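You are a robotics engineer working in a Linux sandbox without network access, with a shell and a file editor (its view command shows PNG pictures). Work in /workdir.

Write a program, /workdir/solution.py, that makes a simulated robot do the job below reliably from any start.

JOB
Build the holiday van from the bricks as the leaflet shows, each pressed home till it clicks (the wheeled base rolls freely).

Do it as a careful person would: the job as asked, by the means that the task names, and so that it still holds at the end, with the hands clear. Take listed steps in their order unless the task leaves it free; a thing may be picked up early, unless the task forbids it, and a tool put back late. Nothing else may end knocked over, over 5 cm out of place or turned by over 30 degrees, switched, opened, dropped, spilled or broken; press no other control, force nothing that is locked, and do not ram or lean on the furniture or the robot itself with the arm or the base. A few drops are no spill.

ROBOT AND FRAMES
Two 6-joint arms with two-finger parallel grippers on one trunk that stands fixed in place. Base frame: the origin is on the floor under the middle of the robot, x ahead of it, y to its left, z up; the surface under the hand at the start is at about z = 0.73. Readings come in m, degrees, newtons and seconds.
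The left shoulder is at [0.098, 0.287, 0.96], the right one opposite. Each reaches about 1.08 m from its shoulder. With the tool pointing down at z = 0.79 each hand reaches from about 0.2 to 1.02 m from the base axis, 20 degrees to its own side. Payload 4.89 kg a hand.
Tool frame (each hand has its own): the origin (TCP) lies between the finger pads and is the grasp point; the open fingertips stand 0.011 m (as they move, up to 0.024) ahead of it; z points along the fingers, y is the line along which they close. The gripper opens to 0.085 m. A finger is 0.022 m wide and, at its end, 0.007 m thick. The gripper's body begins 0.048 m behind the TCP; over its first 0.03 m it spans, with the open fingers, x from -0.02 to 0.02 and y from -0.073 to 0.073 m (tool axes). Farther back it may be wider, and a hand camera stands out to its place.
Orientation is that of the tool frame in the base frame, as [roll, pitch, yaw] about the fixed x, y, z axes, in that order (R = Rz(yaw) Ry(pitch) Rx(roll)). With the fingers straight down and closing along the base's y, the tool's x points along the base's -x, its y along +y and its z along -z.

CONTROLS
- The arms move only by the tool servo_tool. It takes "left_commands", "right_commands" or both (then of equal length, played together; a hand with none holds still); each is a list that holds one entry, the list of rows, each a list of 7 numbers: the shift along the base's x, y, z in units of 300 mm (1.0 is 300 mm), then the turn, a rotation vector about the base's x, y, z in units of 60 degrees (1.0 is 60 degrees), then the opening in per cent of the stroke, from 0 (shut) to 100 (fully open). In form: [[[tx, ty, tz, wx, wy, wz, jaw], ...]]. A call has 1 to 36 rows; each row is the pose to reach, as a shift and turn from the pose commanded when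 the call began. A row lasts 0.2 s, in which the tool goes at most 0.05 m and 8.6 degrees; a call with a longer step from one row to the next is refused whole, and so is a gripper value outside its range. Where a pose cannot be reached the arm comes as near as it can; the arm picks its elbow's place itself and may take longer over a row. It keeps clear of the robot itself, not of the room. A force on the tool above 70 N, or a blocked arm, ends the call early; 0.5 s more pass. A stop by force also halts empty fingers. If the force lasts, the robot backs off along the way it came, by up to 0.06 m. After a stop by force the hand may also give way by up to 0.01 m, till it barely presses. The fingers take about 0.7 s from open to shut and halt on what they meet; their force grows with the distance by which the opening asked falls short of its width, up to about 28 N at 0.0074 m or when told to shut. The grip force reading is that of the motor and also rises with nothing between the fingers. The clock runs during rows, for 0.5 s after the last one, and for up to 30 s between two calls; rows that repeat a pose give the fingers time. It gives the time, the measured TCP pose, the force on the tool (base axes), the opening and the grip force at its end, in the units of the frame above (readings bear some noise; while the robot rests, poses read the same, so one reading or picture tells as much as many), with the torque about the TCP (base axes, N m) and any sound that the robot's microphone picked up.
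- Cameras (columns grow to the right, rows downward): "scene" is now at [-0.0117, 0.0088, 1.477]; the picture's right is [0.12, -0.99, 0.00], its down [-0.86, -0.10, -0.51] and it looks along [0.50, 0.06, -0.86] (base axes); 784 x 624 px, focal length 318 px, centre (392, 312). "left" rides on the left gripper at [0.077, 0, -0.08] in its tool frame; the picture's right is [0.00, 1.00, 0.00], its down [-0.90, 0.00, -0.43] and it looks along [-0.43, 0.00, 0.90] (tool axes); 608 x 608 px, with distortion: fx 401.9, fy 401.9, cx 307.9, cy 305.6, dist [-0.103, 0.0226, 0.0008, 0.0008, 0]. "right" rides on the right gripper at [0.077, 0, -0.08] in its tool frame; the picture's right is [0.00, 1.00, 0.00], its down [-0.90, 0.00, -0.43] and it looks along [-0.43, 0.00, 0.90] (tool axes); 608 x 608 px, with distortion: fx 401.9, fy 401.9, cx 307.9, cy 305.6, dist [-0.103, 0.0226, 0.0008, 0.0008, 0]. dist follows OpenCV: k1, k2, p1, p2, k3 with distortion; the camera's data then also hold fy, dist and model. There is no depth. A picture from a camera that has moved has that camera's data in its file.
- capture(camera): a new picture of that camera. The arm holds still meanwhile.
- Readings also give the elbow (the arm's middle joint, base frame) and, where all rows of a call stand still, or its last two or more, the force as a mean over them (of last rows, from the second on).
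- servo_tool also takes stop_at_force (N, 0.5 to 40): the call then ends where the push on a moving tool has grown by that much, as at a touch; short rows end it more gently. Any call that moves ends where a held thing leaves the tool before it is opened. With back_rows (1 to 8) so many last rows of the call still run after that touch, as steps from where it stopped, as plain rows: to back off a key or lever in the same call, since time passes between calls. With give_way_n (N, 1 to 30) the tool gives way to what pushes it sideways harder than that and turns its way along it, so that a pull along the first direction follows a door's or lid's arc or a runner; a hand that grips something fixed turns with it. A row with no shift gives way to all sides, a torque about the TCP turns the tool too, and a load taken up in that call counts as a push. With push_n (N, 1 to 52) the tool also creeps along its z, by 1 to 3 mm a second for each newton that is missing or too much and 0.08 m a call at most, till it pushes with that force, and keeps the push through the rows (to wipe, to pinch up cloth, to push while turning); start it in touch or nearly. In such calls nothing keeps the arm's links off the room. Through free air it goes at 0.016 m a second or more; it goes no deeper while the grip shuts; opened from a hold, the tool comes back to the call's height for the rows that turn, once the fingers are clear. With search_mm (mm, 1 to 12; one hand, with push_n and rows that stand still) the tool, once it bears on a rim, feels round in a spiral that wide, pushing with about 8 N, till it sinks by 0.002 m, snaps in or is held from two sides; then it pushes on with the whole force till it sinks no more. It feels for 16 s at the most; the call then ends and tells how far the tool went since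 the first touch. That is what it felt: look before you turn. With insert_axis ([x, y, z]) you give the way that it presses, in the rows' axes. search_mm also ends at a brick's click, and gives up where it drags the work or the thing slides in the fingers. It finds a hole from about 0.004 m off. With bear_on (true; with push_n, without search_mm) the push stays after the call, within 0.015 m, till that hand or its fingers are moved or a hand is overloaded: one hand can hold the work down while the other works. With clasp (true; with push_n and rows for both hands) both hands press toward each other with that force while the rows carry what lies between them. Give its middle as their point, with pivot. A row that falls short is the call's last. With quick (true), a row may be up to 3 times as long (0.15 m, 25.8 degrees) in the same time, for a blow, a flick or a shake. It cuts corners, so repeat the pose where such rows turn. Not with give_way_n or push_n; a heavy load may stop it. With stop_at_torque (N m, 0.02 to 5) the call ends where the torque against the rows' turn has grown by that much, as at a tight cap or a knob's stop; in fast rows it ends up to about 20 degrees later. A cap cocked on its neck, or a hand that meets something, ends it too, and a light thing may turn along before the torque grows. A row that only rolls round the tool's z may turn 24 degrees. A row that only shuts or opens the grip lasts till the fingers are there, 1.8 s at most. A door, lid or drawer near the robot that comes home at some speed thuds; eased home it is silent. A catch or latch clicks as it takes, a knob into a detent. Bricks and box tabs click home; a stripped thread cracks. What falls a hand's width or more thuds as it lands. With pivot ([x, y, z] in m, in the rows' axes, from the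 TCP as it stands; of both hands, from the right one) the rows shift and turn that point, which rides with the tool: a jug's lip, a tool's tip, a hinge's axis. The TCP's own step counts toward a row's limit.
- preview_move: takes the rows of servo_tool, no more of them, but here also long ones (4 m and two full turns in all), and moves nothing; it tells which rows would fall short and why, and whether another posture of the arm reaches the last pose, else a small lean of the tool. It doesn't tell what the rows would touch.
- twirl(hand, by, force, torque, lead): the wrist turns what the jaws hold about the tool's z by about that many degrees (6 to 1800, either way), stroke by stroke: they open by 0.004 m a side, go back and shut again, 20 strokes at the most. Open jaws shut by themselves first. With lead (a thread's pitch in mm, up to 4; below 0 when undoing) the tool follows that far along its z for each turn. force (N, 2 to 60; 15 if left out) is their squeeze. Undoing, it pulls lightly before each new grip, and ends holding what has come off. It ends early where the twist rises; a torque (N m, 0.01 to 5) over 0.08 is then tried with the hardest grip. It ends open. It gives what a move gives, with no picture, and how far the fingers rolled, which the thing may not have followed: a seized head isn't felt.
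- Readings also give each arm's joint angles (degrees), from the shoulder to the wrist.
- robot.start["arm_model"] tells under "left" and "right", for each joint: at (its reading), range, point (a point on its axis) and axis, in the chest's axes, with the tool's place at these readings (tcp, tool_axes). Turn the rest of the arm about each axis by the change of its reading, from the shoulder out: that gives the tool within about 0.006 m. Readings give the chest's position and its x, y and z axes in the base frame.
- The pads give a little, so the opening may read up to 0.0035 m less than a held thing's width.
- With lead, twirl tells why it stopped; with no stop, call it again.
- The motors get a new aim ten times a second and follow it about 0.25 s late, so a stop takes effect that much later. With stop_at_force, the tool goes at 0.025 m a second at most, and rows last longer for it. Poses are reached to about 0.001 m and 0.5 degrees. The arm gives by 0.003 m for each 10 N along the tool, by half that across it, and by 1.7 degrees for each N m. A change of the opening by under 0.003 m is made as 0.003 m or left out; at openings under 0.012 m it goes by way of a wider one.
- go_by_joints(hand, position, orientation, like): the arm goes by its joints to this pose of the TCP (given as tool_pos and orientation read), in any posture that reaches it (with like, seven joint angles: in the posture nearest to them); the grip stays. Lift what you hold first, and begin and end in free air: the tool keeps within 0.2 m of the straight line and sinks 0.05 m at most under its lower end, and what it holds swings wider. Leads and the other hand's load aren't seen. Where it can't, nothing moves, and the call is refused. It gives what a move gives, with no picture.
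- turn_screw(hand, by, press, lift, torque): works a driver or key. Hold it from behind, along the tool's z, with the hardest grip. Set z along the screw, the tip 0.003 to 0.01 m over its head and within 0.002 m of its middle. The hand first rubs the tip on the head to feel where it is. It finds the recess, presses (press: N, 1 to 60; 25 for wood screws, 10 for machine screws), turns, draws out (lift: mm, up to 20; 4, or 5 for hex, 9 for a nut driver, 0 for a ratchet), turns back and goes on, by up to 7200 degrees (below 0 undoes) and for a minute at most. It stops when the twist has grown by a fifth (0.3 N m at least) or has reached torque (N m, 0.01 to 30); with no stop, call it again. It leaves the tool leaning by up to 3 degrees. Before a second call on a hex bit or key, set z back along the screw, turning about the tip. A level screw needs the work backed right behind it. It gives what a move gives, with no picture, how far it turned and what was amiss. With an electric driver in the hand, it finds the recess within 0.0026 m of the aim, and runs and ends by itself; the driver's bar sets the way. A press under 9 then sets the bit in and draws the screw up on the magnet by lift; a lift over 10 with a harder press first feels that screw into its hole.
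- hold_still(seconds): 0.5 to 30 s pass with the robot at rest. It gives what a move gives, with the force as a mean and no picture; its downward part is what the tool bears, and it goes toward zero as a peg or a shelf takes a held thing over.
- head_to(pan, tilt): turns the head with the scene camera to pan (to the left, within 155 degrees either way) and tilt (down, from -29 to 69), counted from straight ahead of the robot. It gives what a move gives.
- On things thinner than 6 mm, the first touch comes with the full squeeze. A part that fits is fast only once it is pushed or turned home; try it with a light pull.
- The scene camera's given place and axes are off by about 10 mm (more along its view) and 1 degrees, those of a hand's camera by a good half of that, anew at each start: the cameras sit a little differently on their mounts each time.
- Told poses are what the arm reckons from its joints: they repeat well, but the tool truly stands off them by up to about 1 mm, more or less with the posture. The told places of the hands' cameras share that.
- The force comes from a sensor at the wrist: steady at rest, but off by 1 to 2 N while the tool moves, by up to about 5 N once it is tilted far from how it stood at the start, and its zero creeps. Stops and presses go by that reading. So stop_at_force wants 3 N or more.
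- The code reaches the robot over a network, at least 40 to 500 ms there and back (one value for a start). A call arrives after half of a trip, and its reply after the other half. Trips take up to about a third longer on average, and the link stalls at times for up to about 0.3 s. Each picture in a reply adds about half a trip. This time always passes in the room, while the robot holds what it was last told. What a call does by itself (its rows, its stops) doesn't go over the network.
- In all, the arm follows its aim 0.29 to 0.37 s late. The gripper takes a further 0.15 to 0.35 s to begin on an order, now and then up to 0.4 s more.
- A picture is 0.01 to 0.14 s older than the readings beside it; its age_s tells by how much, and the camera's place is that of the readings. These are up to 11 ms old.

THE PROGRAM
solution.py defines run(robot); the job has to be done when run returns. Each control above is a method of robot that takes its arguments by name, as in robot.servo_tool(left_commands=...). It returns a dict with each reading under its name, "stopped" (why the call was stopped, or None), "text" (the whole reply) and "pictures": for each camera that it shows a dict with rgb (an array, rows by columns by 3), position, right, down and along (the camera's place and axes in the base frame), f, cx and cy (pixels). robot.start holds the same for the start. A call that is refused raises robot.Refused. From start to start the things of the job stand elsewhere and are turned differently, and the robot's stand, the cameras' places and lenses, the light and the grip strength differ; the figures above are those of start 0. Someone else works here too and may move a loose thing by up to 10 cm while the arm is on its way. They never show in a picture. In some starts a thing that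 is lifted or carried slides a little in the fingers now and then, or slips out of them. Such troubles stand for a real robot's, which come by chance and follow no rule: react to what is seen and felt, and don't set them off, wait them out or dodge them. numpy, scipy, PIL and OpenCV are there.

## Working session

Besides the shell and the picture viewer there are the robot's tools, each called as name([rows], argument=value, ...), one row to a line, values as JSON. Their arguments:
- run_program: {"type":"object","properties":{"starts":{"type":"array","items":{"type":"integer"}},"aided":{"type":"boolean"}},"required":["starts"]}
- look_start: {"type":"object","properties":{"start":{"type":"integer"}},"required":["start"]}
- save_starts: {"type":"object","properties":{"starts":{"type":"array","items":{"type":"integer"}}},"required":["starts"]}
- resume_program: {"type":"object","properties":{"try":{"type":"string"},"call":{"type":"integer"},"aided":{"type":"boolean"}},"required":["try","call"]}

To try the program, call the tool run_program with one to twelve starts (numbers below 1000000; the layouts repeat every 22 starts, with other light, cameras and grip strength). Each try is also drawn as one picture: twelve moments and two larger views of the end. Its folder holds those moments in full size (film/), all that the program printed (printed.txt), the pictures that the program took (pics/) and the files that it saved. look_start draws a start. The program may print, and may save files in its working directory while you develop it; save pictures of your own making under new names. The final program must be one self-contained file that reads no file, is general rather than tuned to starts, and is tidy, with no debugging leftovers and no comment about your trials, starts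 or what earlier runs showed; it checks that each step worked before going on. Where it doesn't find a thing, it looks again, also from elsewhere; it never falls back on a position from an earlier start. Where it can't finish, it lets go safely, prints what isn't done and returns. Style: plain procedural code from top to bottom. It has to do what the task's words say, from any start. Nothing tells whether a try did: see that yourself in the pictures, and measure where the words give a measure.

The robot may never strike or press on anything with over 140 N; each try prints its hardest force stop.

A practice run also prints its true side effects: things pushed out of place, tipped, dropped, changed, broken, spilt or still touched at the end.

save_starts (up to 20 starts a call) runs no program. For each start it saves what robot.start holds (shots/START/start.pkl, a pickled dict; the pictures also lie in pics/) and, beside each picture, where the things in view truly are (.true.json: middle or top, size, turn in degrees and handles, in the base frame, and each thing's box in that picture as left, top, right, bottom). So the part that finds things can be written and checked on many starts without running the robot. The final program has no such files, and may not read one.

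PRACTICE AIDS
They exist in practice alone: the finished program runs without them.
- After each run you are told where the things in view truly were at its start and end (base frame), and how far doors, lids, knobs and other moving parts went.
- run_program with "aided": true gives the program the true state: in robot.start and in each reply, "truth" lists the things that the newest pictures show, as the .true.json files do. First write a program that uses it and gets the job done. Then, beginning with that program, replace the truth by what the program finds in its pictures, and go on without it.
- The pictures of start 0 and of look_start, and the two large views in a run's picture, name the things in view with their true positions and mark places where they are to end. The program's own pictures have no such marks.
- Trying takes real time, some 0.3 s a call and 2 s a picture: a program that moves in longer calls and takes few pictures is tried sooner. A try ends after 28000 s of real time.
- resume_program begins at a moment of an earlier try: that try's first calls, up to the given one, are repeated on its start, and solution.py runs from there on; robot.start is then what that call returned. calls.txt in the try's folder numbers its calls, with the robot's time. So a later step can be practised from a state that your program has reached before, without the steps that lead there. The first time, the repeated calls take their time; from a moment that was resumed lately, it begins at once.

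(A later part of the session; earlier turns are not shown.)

```bash
cd /workdir && cat src/f_task.py
```

```text
# ---------------------------------------------------------------- looking

def look(job, hand):
    reply = job["robot"].capture(camera=hand)
    listen(job, reply)
    view = make_view(reply["pictures"][hand], tool_pose(job, hand), job["now"][hand + "_opening"], job["fixes"][hand])
    if job["held"] is not None:
        view["hiding"].append(carry(view["tool"] @ job["held"]["grip"], 1.2 * MODELS[job["held"]["kind"]]["corners"]))
    return view


def look_from(job, hand, point, distance, yaw, lean=(0, 0, 0)):
    """A view of the point from about that pose, or None if the hand can't get there."""
    pose = viewpoint(job, hand, point, distance, yaw, lean)
    if pose is None:
        return None
    take_turn(job, hand)
    travel(job, hand, raised(job, hand, pose))
    return look(job, hand)


def see_board(job):
    """Finds the board with the head's camera, turning the head till it stands out."""
    found = []
    for head in (None, (0, 55), (25, 50), (-25, 50), (0, 38)):
        if head is not None:
            job["now"] = job["robot"].head_to(pan=head[0], tilt=head[1])
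        found.append(find_board([make_view(job["robot"].capture(camera="scene")["pictures"]["scene"])]))
        if found[-1][1] > 0.6:
            break
    job["board"], score = max(found, key=lambda one: one[1])
    return score > 0.45


def survey_views(job, round_):
    """Views that cover the board; later rounds look from other places."""
    across, yaw = ((-0.1, 0), (0.03, 0), (-0.05, 90))[round_ % 3]
    for hand, along in (("left", 0.31), ("left", 0.1), ("right", -0.1), ("right", -0.31)):
        turned = heading(job["board"]) - yaw * np.sign(along)
        view = look_from(job, hand, carry(job["board"], (across, along, 0)), 0.29, turned)
        if view is not None:
            yield view


def track_van(job, view, radius=3 * MM, depth=3 * MM, blockers=(), spins=LEVEL):
    """Fits the van near where it was; the studs repeat, so the places one stud off are tried as well."""
    found = locate(view, MODELS["van"], job["van"]["pose"], radius, depth, blockers, spins)
    if found["support"] < 0.5 and radius < PITCH / 3:
        return track_van(job, view, PITCH / 2, depth, blockers, spins)
    hops = [fit([view], MODELS["van"], found["pose"] @ frame(None, PITCH * np.array(hop)), blockers=blockers, spins=spins)
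            for hop in ((1, 0, 0), (-1, 0, 0), (0, 1, 0), (0, -1, 0))]
    second, found = sorted([found] + hops, key=lambda one: one["support"])[-2:]
    if found["support"] < np.clip(second["support"] + 0.1, 0.38, 0.5) or angle(found["pose"][:3, 2], UP) > 4:
        return False
    job["van"] = dict(found, kind="van", pose=found["pose"] if spins is FREE else upright(found["pose"]))
    return True


def seek_van(job, hand):
    """Looks for the van from high up, round its last place first and then all over the board."""
    places = [] if job["van"] is None else [job["van"]["pose"][:3, 3]]
    places += list(carry(job["board"], [(x, y, 0) for x in (-0.03, 0.08) for y in (0.1, -0.12, 0.28, -0.28)]))
    for place, yaw in itertools.product(places, (0, 90)):
        view = look_from(job, hand, place, 0.27, heading(job["board"]) + yaw)
        found = [] if view is None else detect(view, job["board"], ["van"], 0.1)[0]
        if found:
            before, job["van"] = job["van"], found[0]
            if track_van(job, view):
                return True
            job["van"] = before
    return False


def calibrate(job, hand):
    """Works out how the hand's camera sits on its mount, from views of the base."""
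    corners, ahead = MODELS["van"]["corners"], heading(job["board"])
    views, poses = [], []
    for yaw, lean in ((0, (0, 0, 0)), (0, (0, -22, 0)), (0, (22, 0, 0)), (0, (-22, 0, 0)), (75, (0, 0, 0)), (-75, (0, 0, 0))):
        centre = middle_of(job["van"])
        view = look_from(job, hand, centre, 0.08, ahead + yaw, job["board"][:3, :3] @ np.radians(lean))
        before = job["van"]
        if view is not None and track_van(job, view, 7.8 * MM, 12 * MM, spins=FREE):
            views.append(view)
            poses.append(job["van"]["pose"])
            job["van"] = before if len(views) > 1 else job["van"]
    if len(views) < 4:
        return False
    seen = [carry(inverse(view["camera"]) @ pose, corners) for view, pose in zip(views, poses)]

    def guess(x):
        return nudged(np.eye(4), x[:6], np.zeros(3)), nudged(poses[0], x[6:], poses[0][:3, 3])

    def misses(x):
        fix, base = guess(x)
        gaps = [carry(view["told"] @ fix, points) - carry(base, corners) for view, points in zip(views, seen)]
        return np.r_[np.ravel(gaps), 0.02 * x[:6], 0.3 * (base[2, 3] - BOARD_Z)] / MM

    best = least_squares(misses, np.zeros(12), x_scale=MM)
    if np.sqrt(np.mean(best.fun ** 2)) > 0.6:
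        return False
    job["fixes"][hand], base = guess(best.x)
    job["van"] = dict(job["van"], pose=upright(base))
    return True


def note_parts(job, found, sure):
    """Takes new sightings into the list of loose parts; only a sure one ousts an older one."""
    for part in found:
        same = [old for old in job["parts"] if np.linalg.norm((middle_of(old) - middle_of(part))[:2]) < 0.02]
        if sure(part, same) or not same:
            job["parts"] = [old for old in job["parts"] if all(old is not one for one in same)] + [part]


def survey(job, round_):
    """Lists the loose parts anew."""
    views = list(survey_views(job, round_))
    if round_ == 0:
        board = refine_board(views, find_board(views)[0])["pose"]
        job["board"] = frame(board[:3, :3], (*board[:2, 3], BOARD_Z))
    job["parts"] = []
    for view in views:
        known = [job["van"]] + [part for part in job["parts"] if part["shown"] > 0.95 and part["support"] > 0.65]
        found = detect(view, job["board"], LOOSE, 0.12 if round_ else 0.06, known)[0]
        note_parts(job, found, lambda part, same: all(part["rating"] > old["rating"] for old in same))


def inspect(job, hand, part, yaw):
    """Looks at a part and its neighbours from close by; gives it as it is now, or None if it is gone."""
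    place = middle_of(part)
    view = look_from(job, hand, place, 0.085, yaw)
    if view is None:
        return None
    if np.linalg.norm((place - middle_of(job["van"]))[:2]) < 0.15:
        track_van(job, view)
    found = detect(view, job["board"], LOOSE, 0.12, [job["van"]], place, 0.1)[0]
    job["parts"] = [old for old in job["parts"] if old is not part]
    central = [one for one in found if 
               np.linalg.norm((middle_of(one) - place)[:2]) < (0.085 if one["shown"] > 0.9 else 0.025 if one["shown"] > 0.6 else 0)]
    for one in central:
        free = fit([view], MODELS[one["kind"]], one["pose"])
        if free["support"] > one["support"] + 0.03:
            one.update(free)
        if angle(one["pose"][:3, 2], UP) < 3 and abs(one["pose"][2, 3] - BOARD_Z) < 3 * MM:
            one["pose"] = shifted(upright(one["pose"]), 0.7 * (BOARD_Z - one["pose"][2, 3]) * UP)
    note_parts(job, found, lambda one, same: any(one is other for other in central))
    return next((one for one in central if np.linalg.norm((middle_of(one) - place)[:2]) < 0.025), None)


def see_held(job, view):
    """Fits the held part anew, as it may have slid between the pads or turned about their line."""
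    held, tool = job["held"], view["tool"]
    model, pose = MODELS[held["kind"]], tool @ held["grip"]
    spins = [tool[:3, 1]] + [pose[:3, 2]] * (held["kind"] == "green")
    van = [moved_solids(MODELS["van"]["bodies"], job["van"]["pose"])]
    best = first = locate(view, model, pose, 3 * MM, 3 * MM, van, spins)
    for degrees in (0, 10, -10, 22, -22, 38, -38) if first["support"] < 0.56 else ():
        swung = nudged(pose, np.r_[0, 0, 0, np.radians(degrees) * tool[:3, 1]], carry(pose, model["middle"]))
        other = locate(view, model, swung, 9 * MM, 9 * MM, van, spins)
        centred = abs(carry(inverse(tool) @ other["pose"], model["middle"])[1]) < 1.5 * MM
        if centred and other["support"] > max(best["support"], first["support"] + 0.08):
            best = other
    if best["support"] < 0.45:
        return False
    held["grip"] = inverse(tool) @ best["pose"]
    return True


# ---------------------------------------------------------------- handling the parts

def still_held(job):
    held = job["held"]
    return abs(job["now"][held["hand"] + "_opening"] - held["width"]) < 4 * MM


def grasp(job, plan):
    """Takes the part as planned; False if the fingers met something or shut on nothing."""
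    hand, tool, part = plan["hand"], plan["tool"], plan["part"]
    job["jaws"][hand] = plan["opening"]
    if travel(job, hand, backed(tool, APPROACH)) and follow(job, hand, [tool], 4 * MM, stop_at_force=6):
        job["held"] = {"hand": hand, "kind": part["kind"], "grip": plan["grip"], "width": plan["width"]}
        set_jaws(job, hand, plan["width"] - SQUEEZE)
        if still_held(job):
            job["parts"] = [other for other in job["parts"] if other is not part]
            return True
        job["held"] = None
        set_jaws(job, hand, plan["opening"])
    job["failed"].append(tool)
    follow(job, hand, [backed(tool, APPROACH)])
    return False


def unload(job, hand):
    """Takes the force off without moving the tool."""
    if job["now"][hand + "_wrist_force"][2] > 3:
        follow(job, hand, [tool_pose(job, hand)], 3 * MM, loaded=True)


def release(job):
    """Opens the fingers and backs the hand off; gives the part as it was left."""
    held, job["held"] = job["held"], None
    hand, tool = held["hand"], tool_pose(job, held["hand"])
    unload(job, hand)
    set_jaws(job, hand, held["width"] + 12 * MM)
    follow(job, hand, [backed(tool, APPROACH)], 0.02)
    return {"kind": held["kind"], "pose": tool @ held["grip"], "shown": 0.0, "support": 0.0, "rating": 0.0}


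def note_loss(job):
    """The part has left the fingers; it will be looked for below them."""
    held, job["held"] = job["held"], None
    place = tool_pose(job, held["hand"])[:3, 3]
    print("The", held["kind"], "slipped out of the fingers.")
    job["parts"].append({"kind": held["kind"], "pose": frame(None, (*place[:2], BOARD_Z)), "shown": 0.0, "support": 0.0, "rating": 0.0})


def set_down(job, down):
    """Carries the held part to the tool pose down, lowers it till it touches and lets go."""
    held = job["held"]
    hand, wanted = held["hand"], down @ held["grip"]
    travel(job, hand, raised(job, hand, down))
    if still_held(job) and see_held(job, look(job, hand)):
        again = wanted @ inverse(held["grip"])
        points = carry(again, gripper_points(held["width"]))
        down = again if floor_room(job, points) > 0 and reaches(job, hand, again) else down
    down = shifted(down, UP * (BOARD_Z - lowest(held["kind"], down @ held["grip"])))
    room = max(floor_room(job, carry(down, gripper_points(held["width"]))), MM)
    if still_held(job) and follow(job, hand, [shifted(down, 4 * MM * UP)], 4 * MM, stop_at_force=5):
        follow(job, hand, [shifted(down, -room * UP)], 0.8 * MM, stop_at_force=3)
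    if not still_held(job):
        note_loss(job)
    elif tool_pose(job, hand)[2, 3] > down[2, 3] + 8 * MM and len(job["blocked"]) < 4:
        job["blocked"].append(wanted[None, :3, 3])
        put_back(job)
    else:
        job["parts"].append(release(job))


def put_back(job):
    """Sets the held part down on a free spot, the way it hangs in the fingers or upright."""
    held = job["held"]
    hand, tool = held["hand"], tool_pose(job, held["hand"])
    part = {"kind": held["kind"], "pose": tool @ held["grip"]}
    spots = free_spots(job, part, hand, HANDS)
    rest = np.eye(3) if angle(held["grip"][:3, 2], -UP) < 40 else part["pose"][:3, :3]
    down = plan_setting_down(job, part, hand, inverse(held["grip"]), rest, held["width"], spots)
    if down is None:
        down = frame(tool[:3, :3], spots[0] if spots else job["board"][:3, 3])
    set_down(job, down)


def side_rises(job, kind, seat):
    """How high the van's parts rise right behind the seat and right ahead of it."""
    rises = [0.0, 0.0]
    for other, place in job["built"]:
        dx, dy, dz = place[:3, 3] - seat[:3, 3]
        long, wide = (np.add(KINDS[kind][:2], KINDS[other][:2])) * PITCH / 2
        if abs(abs(dx) - long) < MM and abs(dy) < wide - MM:
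            rises[int(dx > 0)] = max(rises[int(dx > 0)], dz + KINDS[other][2])
    return rises


def aim(job, seat, offset):
    """The tool's pose that puts the held part at this offset from its seat."""
    return job["van"]["pose"] @ shifted(seat, offset) @ inverse(job["held"]["grip"])


def over_seat(job, seat):
    """Where the held part is, from its seat."""
    held = job["held"]
    return (inverse(job["van"]["pose"] @ seat) @ tool_pose(job, held["hand"]) @ held["grip"])[:3, 3]


def measure(job):
    """Finds the held part and the van in one picture; gives what is amiss, if anything."""
    held = job["held"]
    if not still_held(job):
        return "it slipped out"
    view = look(job, held["hand"])
    if not see_held(job, view) or angle(held["grip"][:3, 2], -UP) > 10:
        return "it sits askew in the fingers"
    load = moved_solids(MODELS[held["kind"]]["solids"], view["tool"] @ held["grip"])
    return None if track_van(job, view, blockers=[load]) else "the van has moved"


def line_up(job, seat, offset):
    """Moves the held part to the offset from its seat, again while the readings show it off to a side."""
    for _ in range(4):
        follow(job, job["held"]["hand"], [aim(job, seat, offset)], 3 * MM)
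        if np.linalg.norm((over_seat(job, seat) - offset)[:2]) < 0.3 * MM:
            break


def lower(job, hand, depth, stride, **options):
    return follow(job, hand, [shifted(job["aims"][hand], -depth * UP)], stride, **options)


def press(job, hand, force, gap=0.0):
    """Goes down by the gap and on till the arm's give makes about that force, which drops as the part sinks."""
    lower(job, hand, gap + GIVE * max(force - job["now"][hand + "_wrist_force"][2], 2), 1.4 * MM, loaded=True)


def bring_over(job, seat, rises):
    """Carries the held part down to just over the studs or its lower neighbour; gives what is amiss, if anything."""
    hand = job["held"]["hand"]
    offset = np.array([1.5 * MM * np.sign(round(rises[0] - rises[1], 4)), 0, max(STUD, min(rises)) + HOVER])
    travel(job, hand, raised(job, hand, aim(job, seat, offset + 0.015 * UP)))
    amiss = measure(job)
    if amiss is None:
        goal = aim(job, seat, offset)
        follow(job, hand, [shifted(goal, UP * (tool_pose(job, hand)[2, 3] - goal[2, 3]))])
        if not follow(job, hand, [goal], 4 * MM, stop_at_force=5):
            return "something is in its way"
    return amiss


def put_on(job, seat):
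    """Gets the held part onto its studs and presses as hard as the grip bears; gives what is amiss, if anything."""
    held = job["held"]
    hand, rises = held["hand"], side_rises(job, held["kind"], seat)
    amiss = bring_over(job, seat, rises)
    nudges = 0.45 * MM * np.array([(0, 0), (0, 0), (1, 0), (-1, 0), (0, 1), (0, -1), (1, 1), (-1, -1), (1, -1), (-1, 1)])
    misses, force, job["clicked"] = 0, 0, False
    while amiss is None and not job["clicked"]:
        amiss = measure(job)
        if force and still_held(job):
            amiss = None
        if amiss or job["clicked"]:
            break
        height = over_seat(job, seat)[2]
        rim = min(rises) if STUD < min(rises) < height + 2 * MM else STUD
        if height < CAUGHT:
            if force > 35 or force > 20 and job["now"][hand + "_wrist_force"][2] < force - 8:
                break
            force = max(force, 16) + 7
            press(job, hand, force)
        elif misses == len(nudges):
            amiss = "it doesn't go onto its studs"
        elif height < rim + 0.3 * HOVER or force:
            misses, force = misses + 1, 0
            follow(job, hand, [shifted(tool_pose(job, hand), (rim + HOVER - height) * UP)], 3 * MM)
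        else:
            line_up(job, seat, np.r_[nudges[misses], rim + HOVER])
            if rim > STUD:
                misses += not lower(job, hand, over_seat(job, seat)[2] - STUD - HOVER, 2 * MM, stop_at_force=5)
            else:
                force = 16
                press(job, hand, force, over_seat(job, seat)[2] - 2.7 * MM)
    unload(job, hand)
    return None if job["clicked"] else amiss


def push_home(job, hand, kind, seat):
    """Presses a part that has caught on its studs home with the shut fingertips."""
    place = (-0.06 * seat[0, 3], 0, MODELS[kind]["high"][2] + CAUGHT + tip_reach(0))
    top = max((job["van"]["pose"] @ seat @ frame(hanging(facing), place) for facing in (0, 180)),
              key=lambda pose: pose[:3, 0] @ tool_pose(job, hand)[:3, 0])
    set_jaws(job, hand, 0)
    if follow(job, hand, [backed(top, 0.015), backed(top, 2 * MM)], 4 * MM, stop_at_force=6):
        for force in (18, 28, 38, 46, 54):
            if not job["clicked"]:
                press(job, hand, force)
    unload(job, hand)
    follow(job, hand, [backed(top, 0.03)], 0.01)
    set_jaws(job, hand, 0.07)


def check_seat(job, hand, kind, seat):
    """How the part just let go sits: its pose relative to its seat, or None if it isn't seen."""
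    view = look(job, hand)
    guess = job["van"]["pose"] @ seat
    if not track_van(job, view, blockers=[moved_solids(MODELS[kind]["solids"], guess)]):
        return None
    van = moved_solids(MODELS["van"]["bodies"], job["van"]["pose"])
    found = locate(view, MODELS[kind], job["van"]["pose"] @ shifted(seat, MM * UP), 3 * MM, 3 * MM, [van], LEVEL)
    return inverse(job["van"]["pose"] @ seat) @ found["pose"] if found["support"] > 0.5 else None


def fetch(job, kind, seat):
    """Gets a part of this kind into a hand, held so that it can be pressed on."""
    rounds, turns = itertools.count(1), itertools.cycle((0, 0, 70, -70, 130, -130))
    aside = next(turns)
    for _ in range(20):
        choice = [part for part in job["parts"] if part["kind"] == kind]
        if not choice:
            round_ = next(rounds)
            if round_ > 3:
                return False
            survey(job, round_)
            continue
        part = min(choice, key=lambda one: angle(one["pose"][:3, 2], UP) + 100 * np.linalg.norm(middle_of(one) - middle_of(job["van"])))
        plan = plan_for(job, part, seat)
        target = plan["part"] if plan else part
        hand = plan["hand"] if plan else hands_for(job, middle_of(part))[0]
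        ahead = bearing(job, hand, middle_of(target))
        seen = inspect(job, hand, target, lean_and_yaw(plan["tool"], ahead)[1] + aside if plan else ahead + aside)
        aside = next(turns) if seen is None else 0
        if seen is None or target is part and seen["kind"] != kind:
            continue
        plan = plan_for(job, seen, seat) if target is part else plan_tidying(job, seen, HANDS)
        if plan is None or plan["hand"] != hand or plan["part"] is not seen or not grasp(job, plan):
            continue
        if plan["down"] is None:
            return True
        set_down(job, plan["down"])
    return False


def build(job, kind, seat):
    """Puts one part of the leaflet on the van."""
    for _ in range(6):
        if job["held"] is None and not fetch(job, kind, seat):
            return False
        hand = job["held"]["hand"]
        amiss = put_on(job, seat)
        if amiss:
            print("The %s isn't on yet: %s." % (kind, amiss))
            if not still_held(job):
                note_loss(job)
            elif amiss != "the van has moved":
                put_back(job)
            elif not seek_van(job, hand):
                return False
            continue
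        part = release(job)
        sits = check_seat(job, hand, kind, seat)
        for _ in range(2):
            if not job["clicked"] and (sits is None or np.abs(sits[:2, 3]).max() < 2 * MM):
                push_home(job, hand, kind, seat)
                sits = check_seat(job, hand, kind, seat)
        if job["clicked"] or sits is not None and np.abs(sits[:3, 3]).max() < 1.2 * MM:
            MODELS["van"] = joined(MODELS["van"], kind, seat)
            job["built"].append((kind, seat))
            return True
        job["parts"].append(part if sits is None else dict(part, pose=job["van"]["pose"] @ seat @ sits))
    return False


def prepare(job):
    """Finds the board and the base, checks the cameras and lists the parts; gives what is amiss, if anything."""
    for hand in HANDS:
        park(job, hand)
    if not see_board(job):
        return "the board wasn't found"
    for hand in HANDS:
        for attempt in range(4):
            if (job["van"] is not None and attempt == 0 or seek_van(job, hand)) and calibrate(job, hand):
                break
        else:
            return "the base wasn't found"
    survey(job, 0)
    return None


def run(robot):
    start = robot.start
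    MODELS["van"] = build_model("van")
    job = {"robot": robot, "now": start, "arms": start["arm_model"],
           "chest": frame(np.transpose(start["chest axes"]), start["chest position"]),
           "jaws": dict.fromkeys(HANDS, STROKE), "clicked": False, "fixes": dict.fromkeys(HANDS), "board": None, "van": None,
           "held": None, "parts": [], "built": [], "failed": [], "blocked": []}
    job["aims"] = {hand: tool_pose(job, hand) for hand in HANDS}
    amiss = prepare(job)
    for step, kind, ahead, left, height in LEAFLET:
        if amiss is None and not build(job, kind, frame(None, (ahead * PITCH, left * PITCH, DECK + height))):
            amiss = "the %s of step %d and all after it aren't on" % (kind, step)
    if job["held"] is not None:
        put_back(job)
    for hand in HANDS:
        park(job, hand)
    print("The van is built." if amiss is None else "Not done: %s." % amiss)
```

```bash
cd /workdir && cat src/d_motion.py src/e_plan.py
```

```text
# ---------------------------------------------------------------- moving the arms

def tool_pose(job, hand):
    now = job["now"]
    return frame(Rotation.from_euler("xyz", now[hand + "_orientation"], degrees=True).as_matrix(), now[hand + "_tool_pos"])


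def arm_chain(job, hand, angles):
    """The tool's pose and the joints' places and axes at these joint angles."""
    arm, move = job["arms"][hand], job["chest"]
    places, axes = [], []
    for at, point, axis, value in zip(arm["at"], arm["point"], arm["axis"], angles):
        places.append(carry(move, point))
        axes.append(move[:3, :3] @ axis)
        spin = turn(axis, value - at)
        move = move @ frame(spin, point - spin @ point)
    return move @ frame(np.transpose(arm["tool_axes"]), arm["tcp"]), np.array(places), np.array(axes)


def shoulder(job, hand):
    return carry(job["chest"], job["arms"][hand]["point"][0])


def bearing(job, hand, point):
    """The direction in which the point lies from the hand's shoulder."""
    way = point - shoulder(job, hand)
    return np.degrees(np.arctan2(way[1], way[0]))


def lean_and_yaw(pose, about=0.0):
    """A tool's orientation as a lean (rotation vector) after a yaw within a half turn of about."""
    lean = least_turn(-UP, pose[:3, 2])
    return rotvec(lean), about + (heading(lean.T @ pose[:3, :3] @ DOWN) - about + 180) % 360 - 180


def hanging(yaw, lean=(0, 0, 0)):
    return cv2.Rodrigues(np.array(lean, float))[0] @ turn("z", yaw) @ DOWN


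def joint_angles(job, hand, pose):
    """The joint angles that put the tool at the pose, elbow up, or None."""
    arm = job["arms"][hand]
    angles, (low, high) = np.array(arm["at"], float), np.transpose(arm["range"])
    swing = bearing(job, hand, pose[:3, 3] - 0.24 * pose[:3, 2]) - bearing(job, hand, carry(job["chest"], arm["tcp"]))
    angles[0] += swing
    angles[6] = angles[0] - lean_and_yaw(pose, angles[0])[1]
    for _ in range(20):
        tool, places, axes = arm_chain(job, hand, angles)
        miss = np.r_[pose[:3, 3] - tool[:3, 3], 0.3 * rotvec(pose[:3, :3] @ tool[:3, :3].T)]
        if np.linalg.norm(miss) < MM:
            return angles if ((angles >= low + 5) & (angles <= high - 5) | (low == high)).all() else None
        slopes = np.c_[np.cross(axes, tool[:3, 3] - places), 0.3 * axes]
        step = np.degrees(slopes @ np.linalg.solve(slopes.T @ slopes + 1e-4 * np.eye(6), miss))
        angles += step * min(1, 25 / np.abs(step).max())
        angles[3] = max(angles[3], 5)
    return None


def reaches(job, hand, pose, bend=22):
    """Whether the arm gets there with the elbow bent, its links over the board and clear of what is on it."""
    angles = joint_angles(job, hand, pose)
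    if angles is None or angles[3] < bend or not 20 < angles[5] < 160:
        return False
    links = np.r_[arm_chain(job, hand, angles)[1][4:], carry(pose, [(0, 0, -0.242), (0.085, 0, -0.1)])]
    x, y, z = carry(inverse(job["board"]), links).T
    inside = (x < 0.2) & (np.abs(y) < 0.61) & (x + np.abs(y) < 0.7)
    high = z[:4] > 0.07 + np.array([clear_height(job, link) for link in links[:4]]) - BOARD_Z - 0.025
    other = PARKS[HANDS[hand == "left"]]
    return inside.all() and high.all() and np.linalg.norm((links - other)[:, :2], axis=1).min() > 0.17


def clear_height(job, place):
    """The height from which on nothing on the board is in the way near this place."""
    height = BOARD_Z + 0.065
    if job["van"] is None:
        return height + 0.06
    gap = np.linalg.norm((place - job["van"]["pose"][:3, 3])[:2])
    return max(height, np.interp(gap, (0.22, 0.3), (BOARD_Z + MODELS["van"]["high"][2] + 0.018, height)))


def raised(job, hand, pose):
    """The pose, lifted till the gripper and its load are clear of all things."""
    points = gripper_points(job["now"][hand + "_opening"])
    if job["held"] is not None and job["held"]["hand"] == hand:
        points = np.r_[points, carry(job["held"]["grip"], MODELS[job["held"]["kind"]]["corners"])]
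    return shifted(pose, UP * max(0, clear_height(job, pose[:3, 3]) - carry(pose, points)[:, 2].min()))


def listen(job, reply):
    """Notes a part's click as it goes home, and its pop as it comes loose again."""
    for line in reply.get("text", "").splitlines():
        if line.startswith("heard") and ("click" in line or "pop" in line):
            job["clicked"] = line.rfind("click") > line.rfind("pop")


def servo(job, hand, poses, start, **options):
    """One call that runs the tool through the poses, counted from the pose start; False if it was stopped."""
    steps = np.array([step_between(start, pose) for pose in poses]) / np.repeat([0.3, np.radians(60)], 3)
    jaws = float(np.clip(100 * job["jaws"][hand] / STROKE, 0, 100))
    job["now"] = job["robot"].servo_tool(**{hand + "_commands": [[step + [jaws] for step in steps.tolist()]]}, **options)
    listen(job, job["now"])
    return not job["now"]["stopped"]


def follow(job, hand, poses, stride=0.04, loaded=False, **options):
    """Moves the tool straight from pose to pose; False if it was stopped on the way.

    The tool stands a little off the arm's aim, anew after each move, and far off it
    when loaded. So the aim is kept count of, and only drawn toward the readings.
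    """
    path = [job["aims"][hand]]
    for pose in poses:
        last = path[-1]
        step = step_between(last, pose)
        count = int(np.ceil(max(np.linalg.norm(step[:3]) / stride, np.degrees(np.linalg.norm(step[3:])) / 7.1) - 1e-4))
        path += [nudged(last, step * (i + 1) / count, last[:3, 3]) for i in range(count)]
    path.append(path[-1])
    going = True
    while going and len(path) > 1:
        turned = [np.degrees(np.linalg.norm(step_between(path[0], pose)[3:])) for pose in path[:37]]
        end = next((i for i, degrees in enumerate(turned) if degrees > 115), len(turned) - 1)
        going = servo(job, hand, path[1:end + 1], path[0], **options)
        path = path[end:]
    miss = step_between(path[0], tool_pose(job, hand))
    share = 0 if going and loaded else 0.4 if going and np.linalg.norm(miss[:3]) < 1.5 * MM else 1
    job["aims"][hand] = nudged(path[0], share * miss, path[0][:3, 3])
    return going


def travel(job, hand, goal):
    """Moves the tool up, over the things on the board and down to the goal."""
    start, angles = tool_pose(job, hand), job["now"][hand + "_joint angles"]
    aim = joint_angles(job, hand, goal)
    lean0, yaw0 = lean_and_yaw(start, angles[0] - angles[6])
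    lean1, yaw1 = lean_and_yaw(goal, bearing(job, hand, goal[:3, 3]) if aim is None else aim[0] - aim[6])
    count = 1 + int(max(np.linalg.norm(goal[:3, 3] - start[:3, 3]) / 0.035,
                        (abs(yaw1 - yaw0) + np.degrees(np.linalg.norm(lean1 - lean0))) / 7))
    way = [raised(job, hand, frame(hanging(yaw0 + share * (yaw1 - yaw0), lean0 + share * (lean1 - lean0)),
                                   start[:3, 3] + share * (goal[:3, 3] - start[:3, 3])))
           for share in np.linspace(0, 1, count + 1)]
    if not follow(job, hand, way + [goal]):
        return False
    if 1.5 * MM < np.linalg.norm(tool_pose(job, hand)[:3, 3] - goal[:3, 3]) < 0.03:
        follow(job, hand, [goal])
    return np.linalg.norm(tool_pose(job, hand)[:3, 3] - goal[:3, 3]) < 3 * MM


def set_jaws(job, hand, opening):
    """Opens or shuts the fingers on the spot."""
    job["jaws"][hand] = opening
    follow(job, hand, [], loaded=True)


def park(job, hand):
    goal = frame(DOWN, PARKS[hand])
    if np.linalg.norm(tool_pose(job, hand)[:3, 3] - PARKS[hand]) > 0.02:
        travel(job, hand, goal)


def take_turn(job, hand):
    """Gets the other hand out of this one's way."""
    park(job, HANDS[hand == "left"])


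def viewpoint(job, hand, point, distance, yaw, lean=(0, 0, 0)):
    """A pose that aims the tool at the point, leaning toward the shoulder as far as the reach asks, or None."""
    home = unit((shoulder(job, hand) - point) * (1, 1, 0))
    for extra in range(0, 35, 5):
        rotation = turn(np.cross(UP, home), extra) @ hanging(yaw, lean)
        pose = frame(rotation, point - distance * rotation[:, 2])
        if reaches(job, hand, pose):
            return pose
    return None


# ---------------------------------------------------------------- planning grasps

def obstacles_near(job, place, but=None):
    """Points on all things near the place."""
    things = [part for part in job["parts"] + [job["van"]] if part is not but]
    points = np.vstack([carry(part["pose"], MODELS[part["kind"]]["skin"]) for part in things])
    return points[np.linalg.norm((points - place)[:, :2], axis=1) < 0.22]


def touches(tool, opening, points, margin):
    """Whether the gripper at this pose comes within the margin of one of the points."""
    local, boxes = carry(inverse(tool), points), gripper_boxes(opening)
    return any(((local > low - margin) & (local < high + margin)).all(1).any() for low, high in boxes)


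def backed(tool, distance):
    return shifted(tool, -distance * tool[:3, 2])


def way_is_free(tool, width, opening, points, margin):
    """Whether the open gripper gets down to the pose and can shut there."""
    way = [backed(tool, distance) for distance in np.linspace(0, APPROACH, 4)]
    way += [shifted(way[-1], UP * height) for height in (0.02, 0.04, 0.06)]
    return not (touches(tool, width, points, margin) or any(touches(pose, opening, points, margin) for pose in way))


def floor_room(job, points):
    """How far the points stay above the board or the table (the least along the last axis)."""
    floor = np.where(board_outside(job["board"], points) < 4 * MM, BOARD_Z, TABLE_Z)
    return (points[..., 2] - floor).min(-1)


def grasp_plan(job, part, hand, tool, width, snug):
    """The plan to take the part with the tool at this pose, if nothing is in the way and the arm gets there."""
    opening = min(STROKE, width + (5 if snug else 11) * MM)
    if any(np.abs(tool - failed)[:3, :3].max() < 0.1 and np.abs(tool - failed)[:3, 3].max() < 5 * MM for failed in job["failed"]):
        return None
    if not (way_is_free(tool, width, opening, obstacles_near(job, tool[:3, 3], part), (1 if snug else 3) * MM) and
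            way_is_free(tool, opening, opening, carry(part["pose"], MODELS[part["kind"]]["skin"]), -1.5 * MM) and
            reaches(job, hand, tool) and reaches(job, hand, backed(tool, APPROACH))):
        return None
    return {"part": part, "hand": hand, "tool": tool, "width": width, "opening": opening}


def hands_for(job, place):
    """The hands, the one at work or else the nearer one first."""
    return sorted(HANDS, key=lambda hand: np.linalg.norm(place - shoulder(job, hand)) +
                  0.25 * np.linalg.norm(tool_pose(job, hand)[:3, 3] - place))


def building_grip(kind, facing, offset=0.0):
    """The tool's pose on a part that is to be pressed home, the camera behind it (facing 0) or ahead (180)."""
    reach = tip_reach(2 * MODELS[kind]["high"][1])
    return frame(hanging(facing), (offset - 4 * MM * (kind == "slope"), 0, TIP_ROOM[kind] + reach))


def can_build(job, hand, seat, grip):
    tool = job["van"]["pose"] @ seat @ grip
    return reaches(job, hand, tool, 35) and reaches(job, hand, shifted(tool, 0.07 * UP))


def plan_building(job, part, seat):
    """A grasp from which the part can go straight onto the van, or None."""
    kind = part["kind"]
    width, inward = 2 * MODELS[kind]["high"][1], 0 if seat[0, 3] > 0 else 180
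    least_room = -1.5 * MM if angle(part["pose"][:3, 2], UP) < 3 else 1.5 * MM
    for snug, offset, facing in itertools.product((False, True), (0, 4 * MM, -4 * MM), (inward, 180 - inward)):
        if offset and kind in ("windscreen", "green"):
            continue
        grip = building_grip(kind, facing, offset)
        for hand in hands_for(job, middle_of(part)):
            here = tool_pose(job, hand)
            poses = sorted((part["pose"] @ same for same in symmetries(kind)), key=lambda pose: -(pose @ grip)[:3, 0] @ here[:3, 0])
            for pose in poses if can_build(job, hand, seat, grip) else ():
                tool = pose @ grip
                if angle(tool[:3, 2], -UP) < 40 and floor_room(job, carry(tool, gripper_points(width))) > least_room:
                    plan = grasp_plan(job, part, hand, tool, width, snug)
                    if plan:
                        return dict(plan, grip=inverse(grip), down=None)
    return None


def grip_faces(kind):
    """For each line along which a part can be gripped: that line, its width and points of the faces there."""
    model = MODELS[kind]
    for degrees in range(0, 180, 15 if kind == "green" else 90):
        axis, half = turn("z", degrees)[:, 0], model["high"][int(degrees == 90)]
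        u, z = np.meshgrid(np.arange(-31, 32, 2) * MM, np.arange(1, 40, 2) * MM)
        points = np.outer(u, np.cross(UP, axis)) + np.outer(z, UP)
        depth = (half - 1.6 * MM) * axis
        yield axis, 2 * half, points[within(points + depth, model["bodies"]) & within(points - depth, model["bodies"])]


def free_spots(job, part, hand, builders):
    """Places on the board with room round them, that this hand and one of the builders reach, the best first."""
    grid = carry(job["board"], [(x, y, 0) for x in np.arange(-0.1, 0.101, 0.025) for y in np.arange(-0.325, 0.33, 0.025)])
    things = [carry(other["pose"], MODELS[other["kind"]]["skin"]) for other in job["parts"] + [job["van"]] if other is not part]
    room = cKDTree(np.vstack(things + job["blocked"])[:, :2]).query(grid[:, :2])[0]
    worth = np.minimum(room, 0.085) - 0.05 * np.linalg.norm(grid - middle_of(part), axis=1)
    worth += 0.3 * np.minimum(-board_outside(job["board"], grid), 0.11)

    def handy(one, spot):
        return reaches(job, one, frame(hanging(bearing(job, one, spot)), spot + 0.03 * UP), 45)

    spots = []
    for index in np.argsort(-worth):
        spot = grid[index]
        if (room[index] > 0.047 and all(np.linalg.norm(spot - other) > 0.06 for other in spots) and
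                handy(hand, spot) and any(handy(one, spot) for one in builders)):
            spots.append(spot)
            if len(spots) == 5:
                break
    return spots


def plan_setting_down(job, part, hand, grip, rest, width, spots):
    """The tool's pose that sets the part, turned by rest, down on one of the spots, or None."""
    lift = -lowest(part["kind"], frame(rest))
    for spot in spots:
        points = obstacles_near(job, spot, part)
        centred = rest @ MODELS[part["kind"]]["middle"] * (1, 1, 0)
        tools = [frame(turn("z", yaw), spot) @ frame(rest, lift * UP - centred) @ grip for yaw in range(0, 360, 30)]
        ahead = bearing(job, hand, spot)
        for tool in sorted(tools, key=lambda tool: abs(lean_and_yaw(tool, ahead)[1] - ahead)):
            if (reaches(job, hand, tool) and reaches(job, hand, backed(tool, APPROACH)) and
                    way_is_free(tool, width, min(STROKE, width + 0.02), points, 8 * MM)):
                return tool
    return None


def best_holds(job, pose, rest, kind, axes, width, face):
    """A few places for the fingertips on the faces, with the tool's axes given, as poses in the part's frame."""
    x, z = face @ axes[:, 0], face @ axes[:, 2]
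    a, b = (ticks.reshape(-1, 1) for ticks in np.meshgrid(x.mean() + np.arange(-18, 19, 3) * MM,
                                                          z.mean() + np.arange(-14, 20, 1.0) * MM))
    area = 4 * ((np.abs(x - a) < 11 * MM) & (z < b) & (z > b - 30 * MM)).sum(1)
    places = a * axes[:, 0] + (b - tip_reach(width)) * axes[:, 2]
    points = places[:, None] + gripper_points(width) @ axes.T
    room = np.minimum(floor_room(job, carry(pose, points)), (points @ rest[2]).min(1) - lowest(kind, frame(rest)))
    worth = np.minimum(area, 200) - 4 * np.hypot(a - x.mean(), b - 8 * MM - z.mean())[:, 0] / MM + 15 * np.minimum(room / MM, 2.5)
    holds = []
    for index in np.argsort(-worth):
        if area[index] >= 44 and room[index] > 0.5 * MM and all(np.linalg.norm(places[index] - hold[:3, 3]) > 5 * MM for hold in holds):
            holds.append(frame(axes, places[index]))
            if len(holds) == 3:
                break
    return holds


def plan_tidying(job, part, builders):
    """A grasp and a free spot for setting the part down as nearly upright as can be, or None."""
    kind, pose = part["kind"], part["pose"]
    options = []
    for axis, width, face in grip_faces(kind):
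        for closing, pitch in itertools.product((axis, -axis), range(-170, 181, 10)):
            along = turn(closing, pitch) @ -UP
            lean = angle(pose[:3, :3] @ along, -UP)
            for slant in {min(abs(pitch), limit) for limit in (65, 50, 35)} if lean < 62 else ():
                over = abs(pitch) - slant
                cost = 3 * over + 0.02 * (lean ** 2 + 0.7 * slant ** 2)
                axes = np.c_[np.cross(closing, along), closing, along]
                options += [(cost + 40 * snug, snug, axes, turn(closing, -np.sign(pitch) * over), width, face) for snug in (False, True)]
    spots, hopeless = {}, set()
    for _, snug, axes, rest, width, face in sorted(options, key=lambda option: option[0]):
        for hand, grip in itertools.product(hands_for(job, middle_of(part)), best_holds(job, pose, rest, kind, axes, width, face)):
            slant = (hand, round((rest @ axes)[2, 0], 2))
            plan = slant not in hopeless and grasp_plan(job, part, hand, pose @ grip, width, snug)
            if plan:
                if hand not in spots:
                    spots[hand] = free_spots(job, part, hand, builders)
                down = plan_setting_down(job, part, hand, grip, rest, width, spots[hand])
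                if down is not None:
                    return dict(plan, grip=inverse(grip), down=down)
                hopeless.add(slant)
    return None


def builders_for(job, kind, seat):
    return [hand for hand in HANDS if any(can_build(job, hand, seat, building_grip(kind, facing)) for facing in (0, 180))]


def plan_for(job, part, seat):
    """How to take the part to the van, or else to a better spot, or else a neighbour out of its way."""
    plan = plan_building(job, part, seat) or plan_tidying(job, part, builders_for(job, part["kind"], seat))
    for other in sorted(job["parts"], key=lambda other: np.linalg.norm(middle_of(other) - middle_of(part))):
        if plan is None and other is not part and np.linalg.norm(middle_of(other) - middle_of(part)) < 0.1:
            plan = plan_tidying(job, other, HANDS)
    return plan
```

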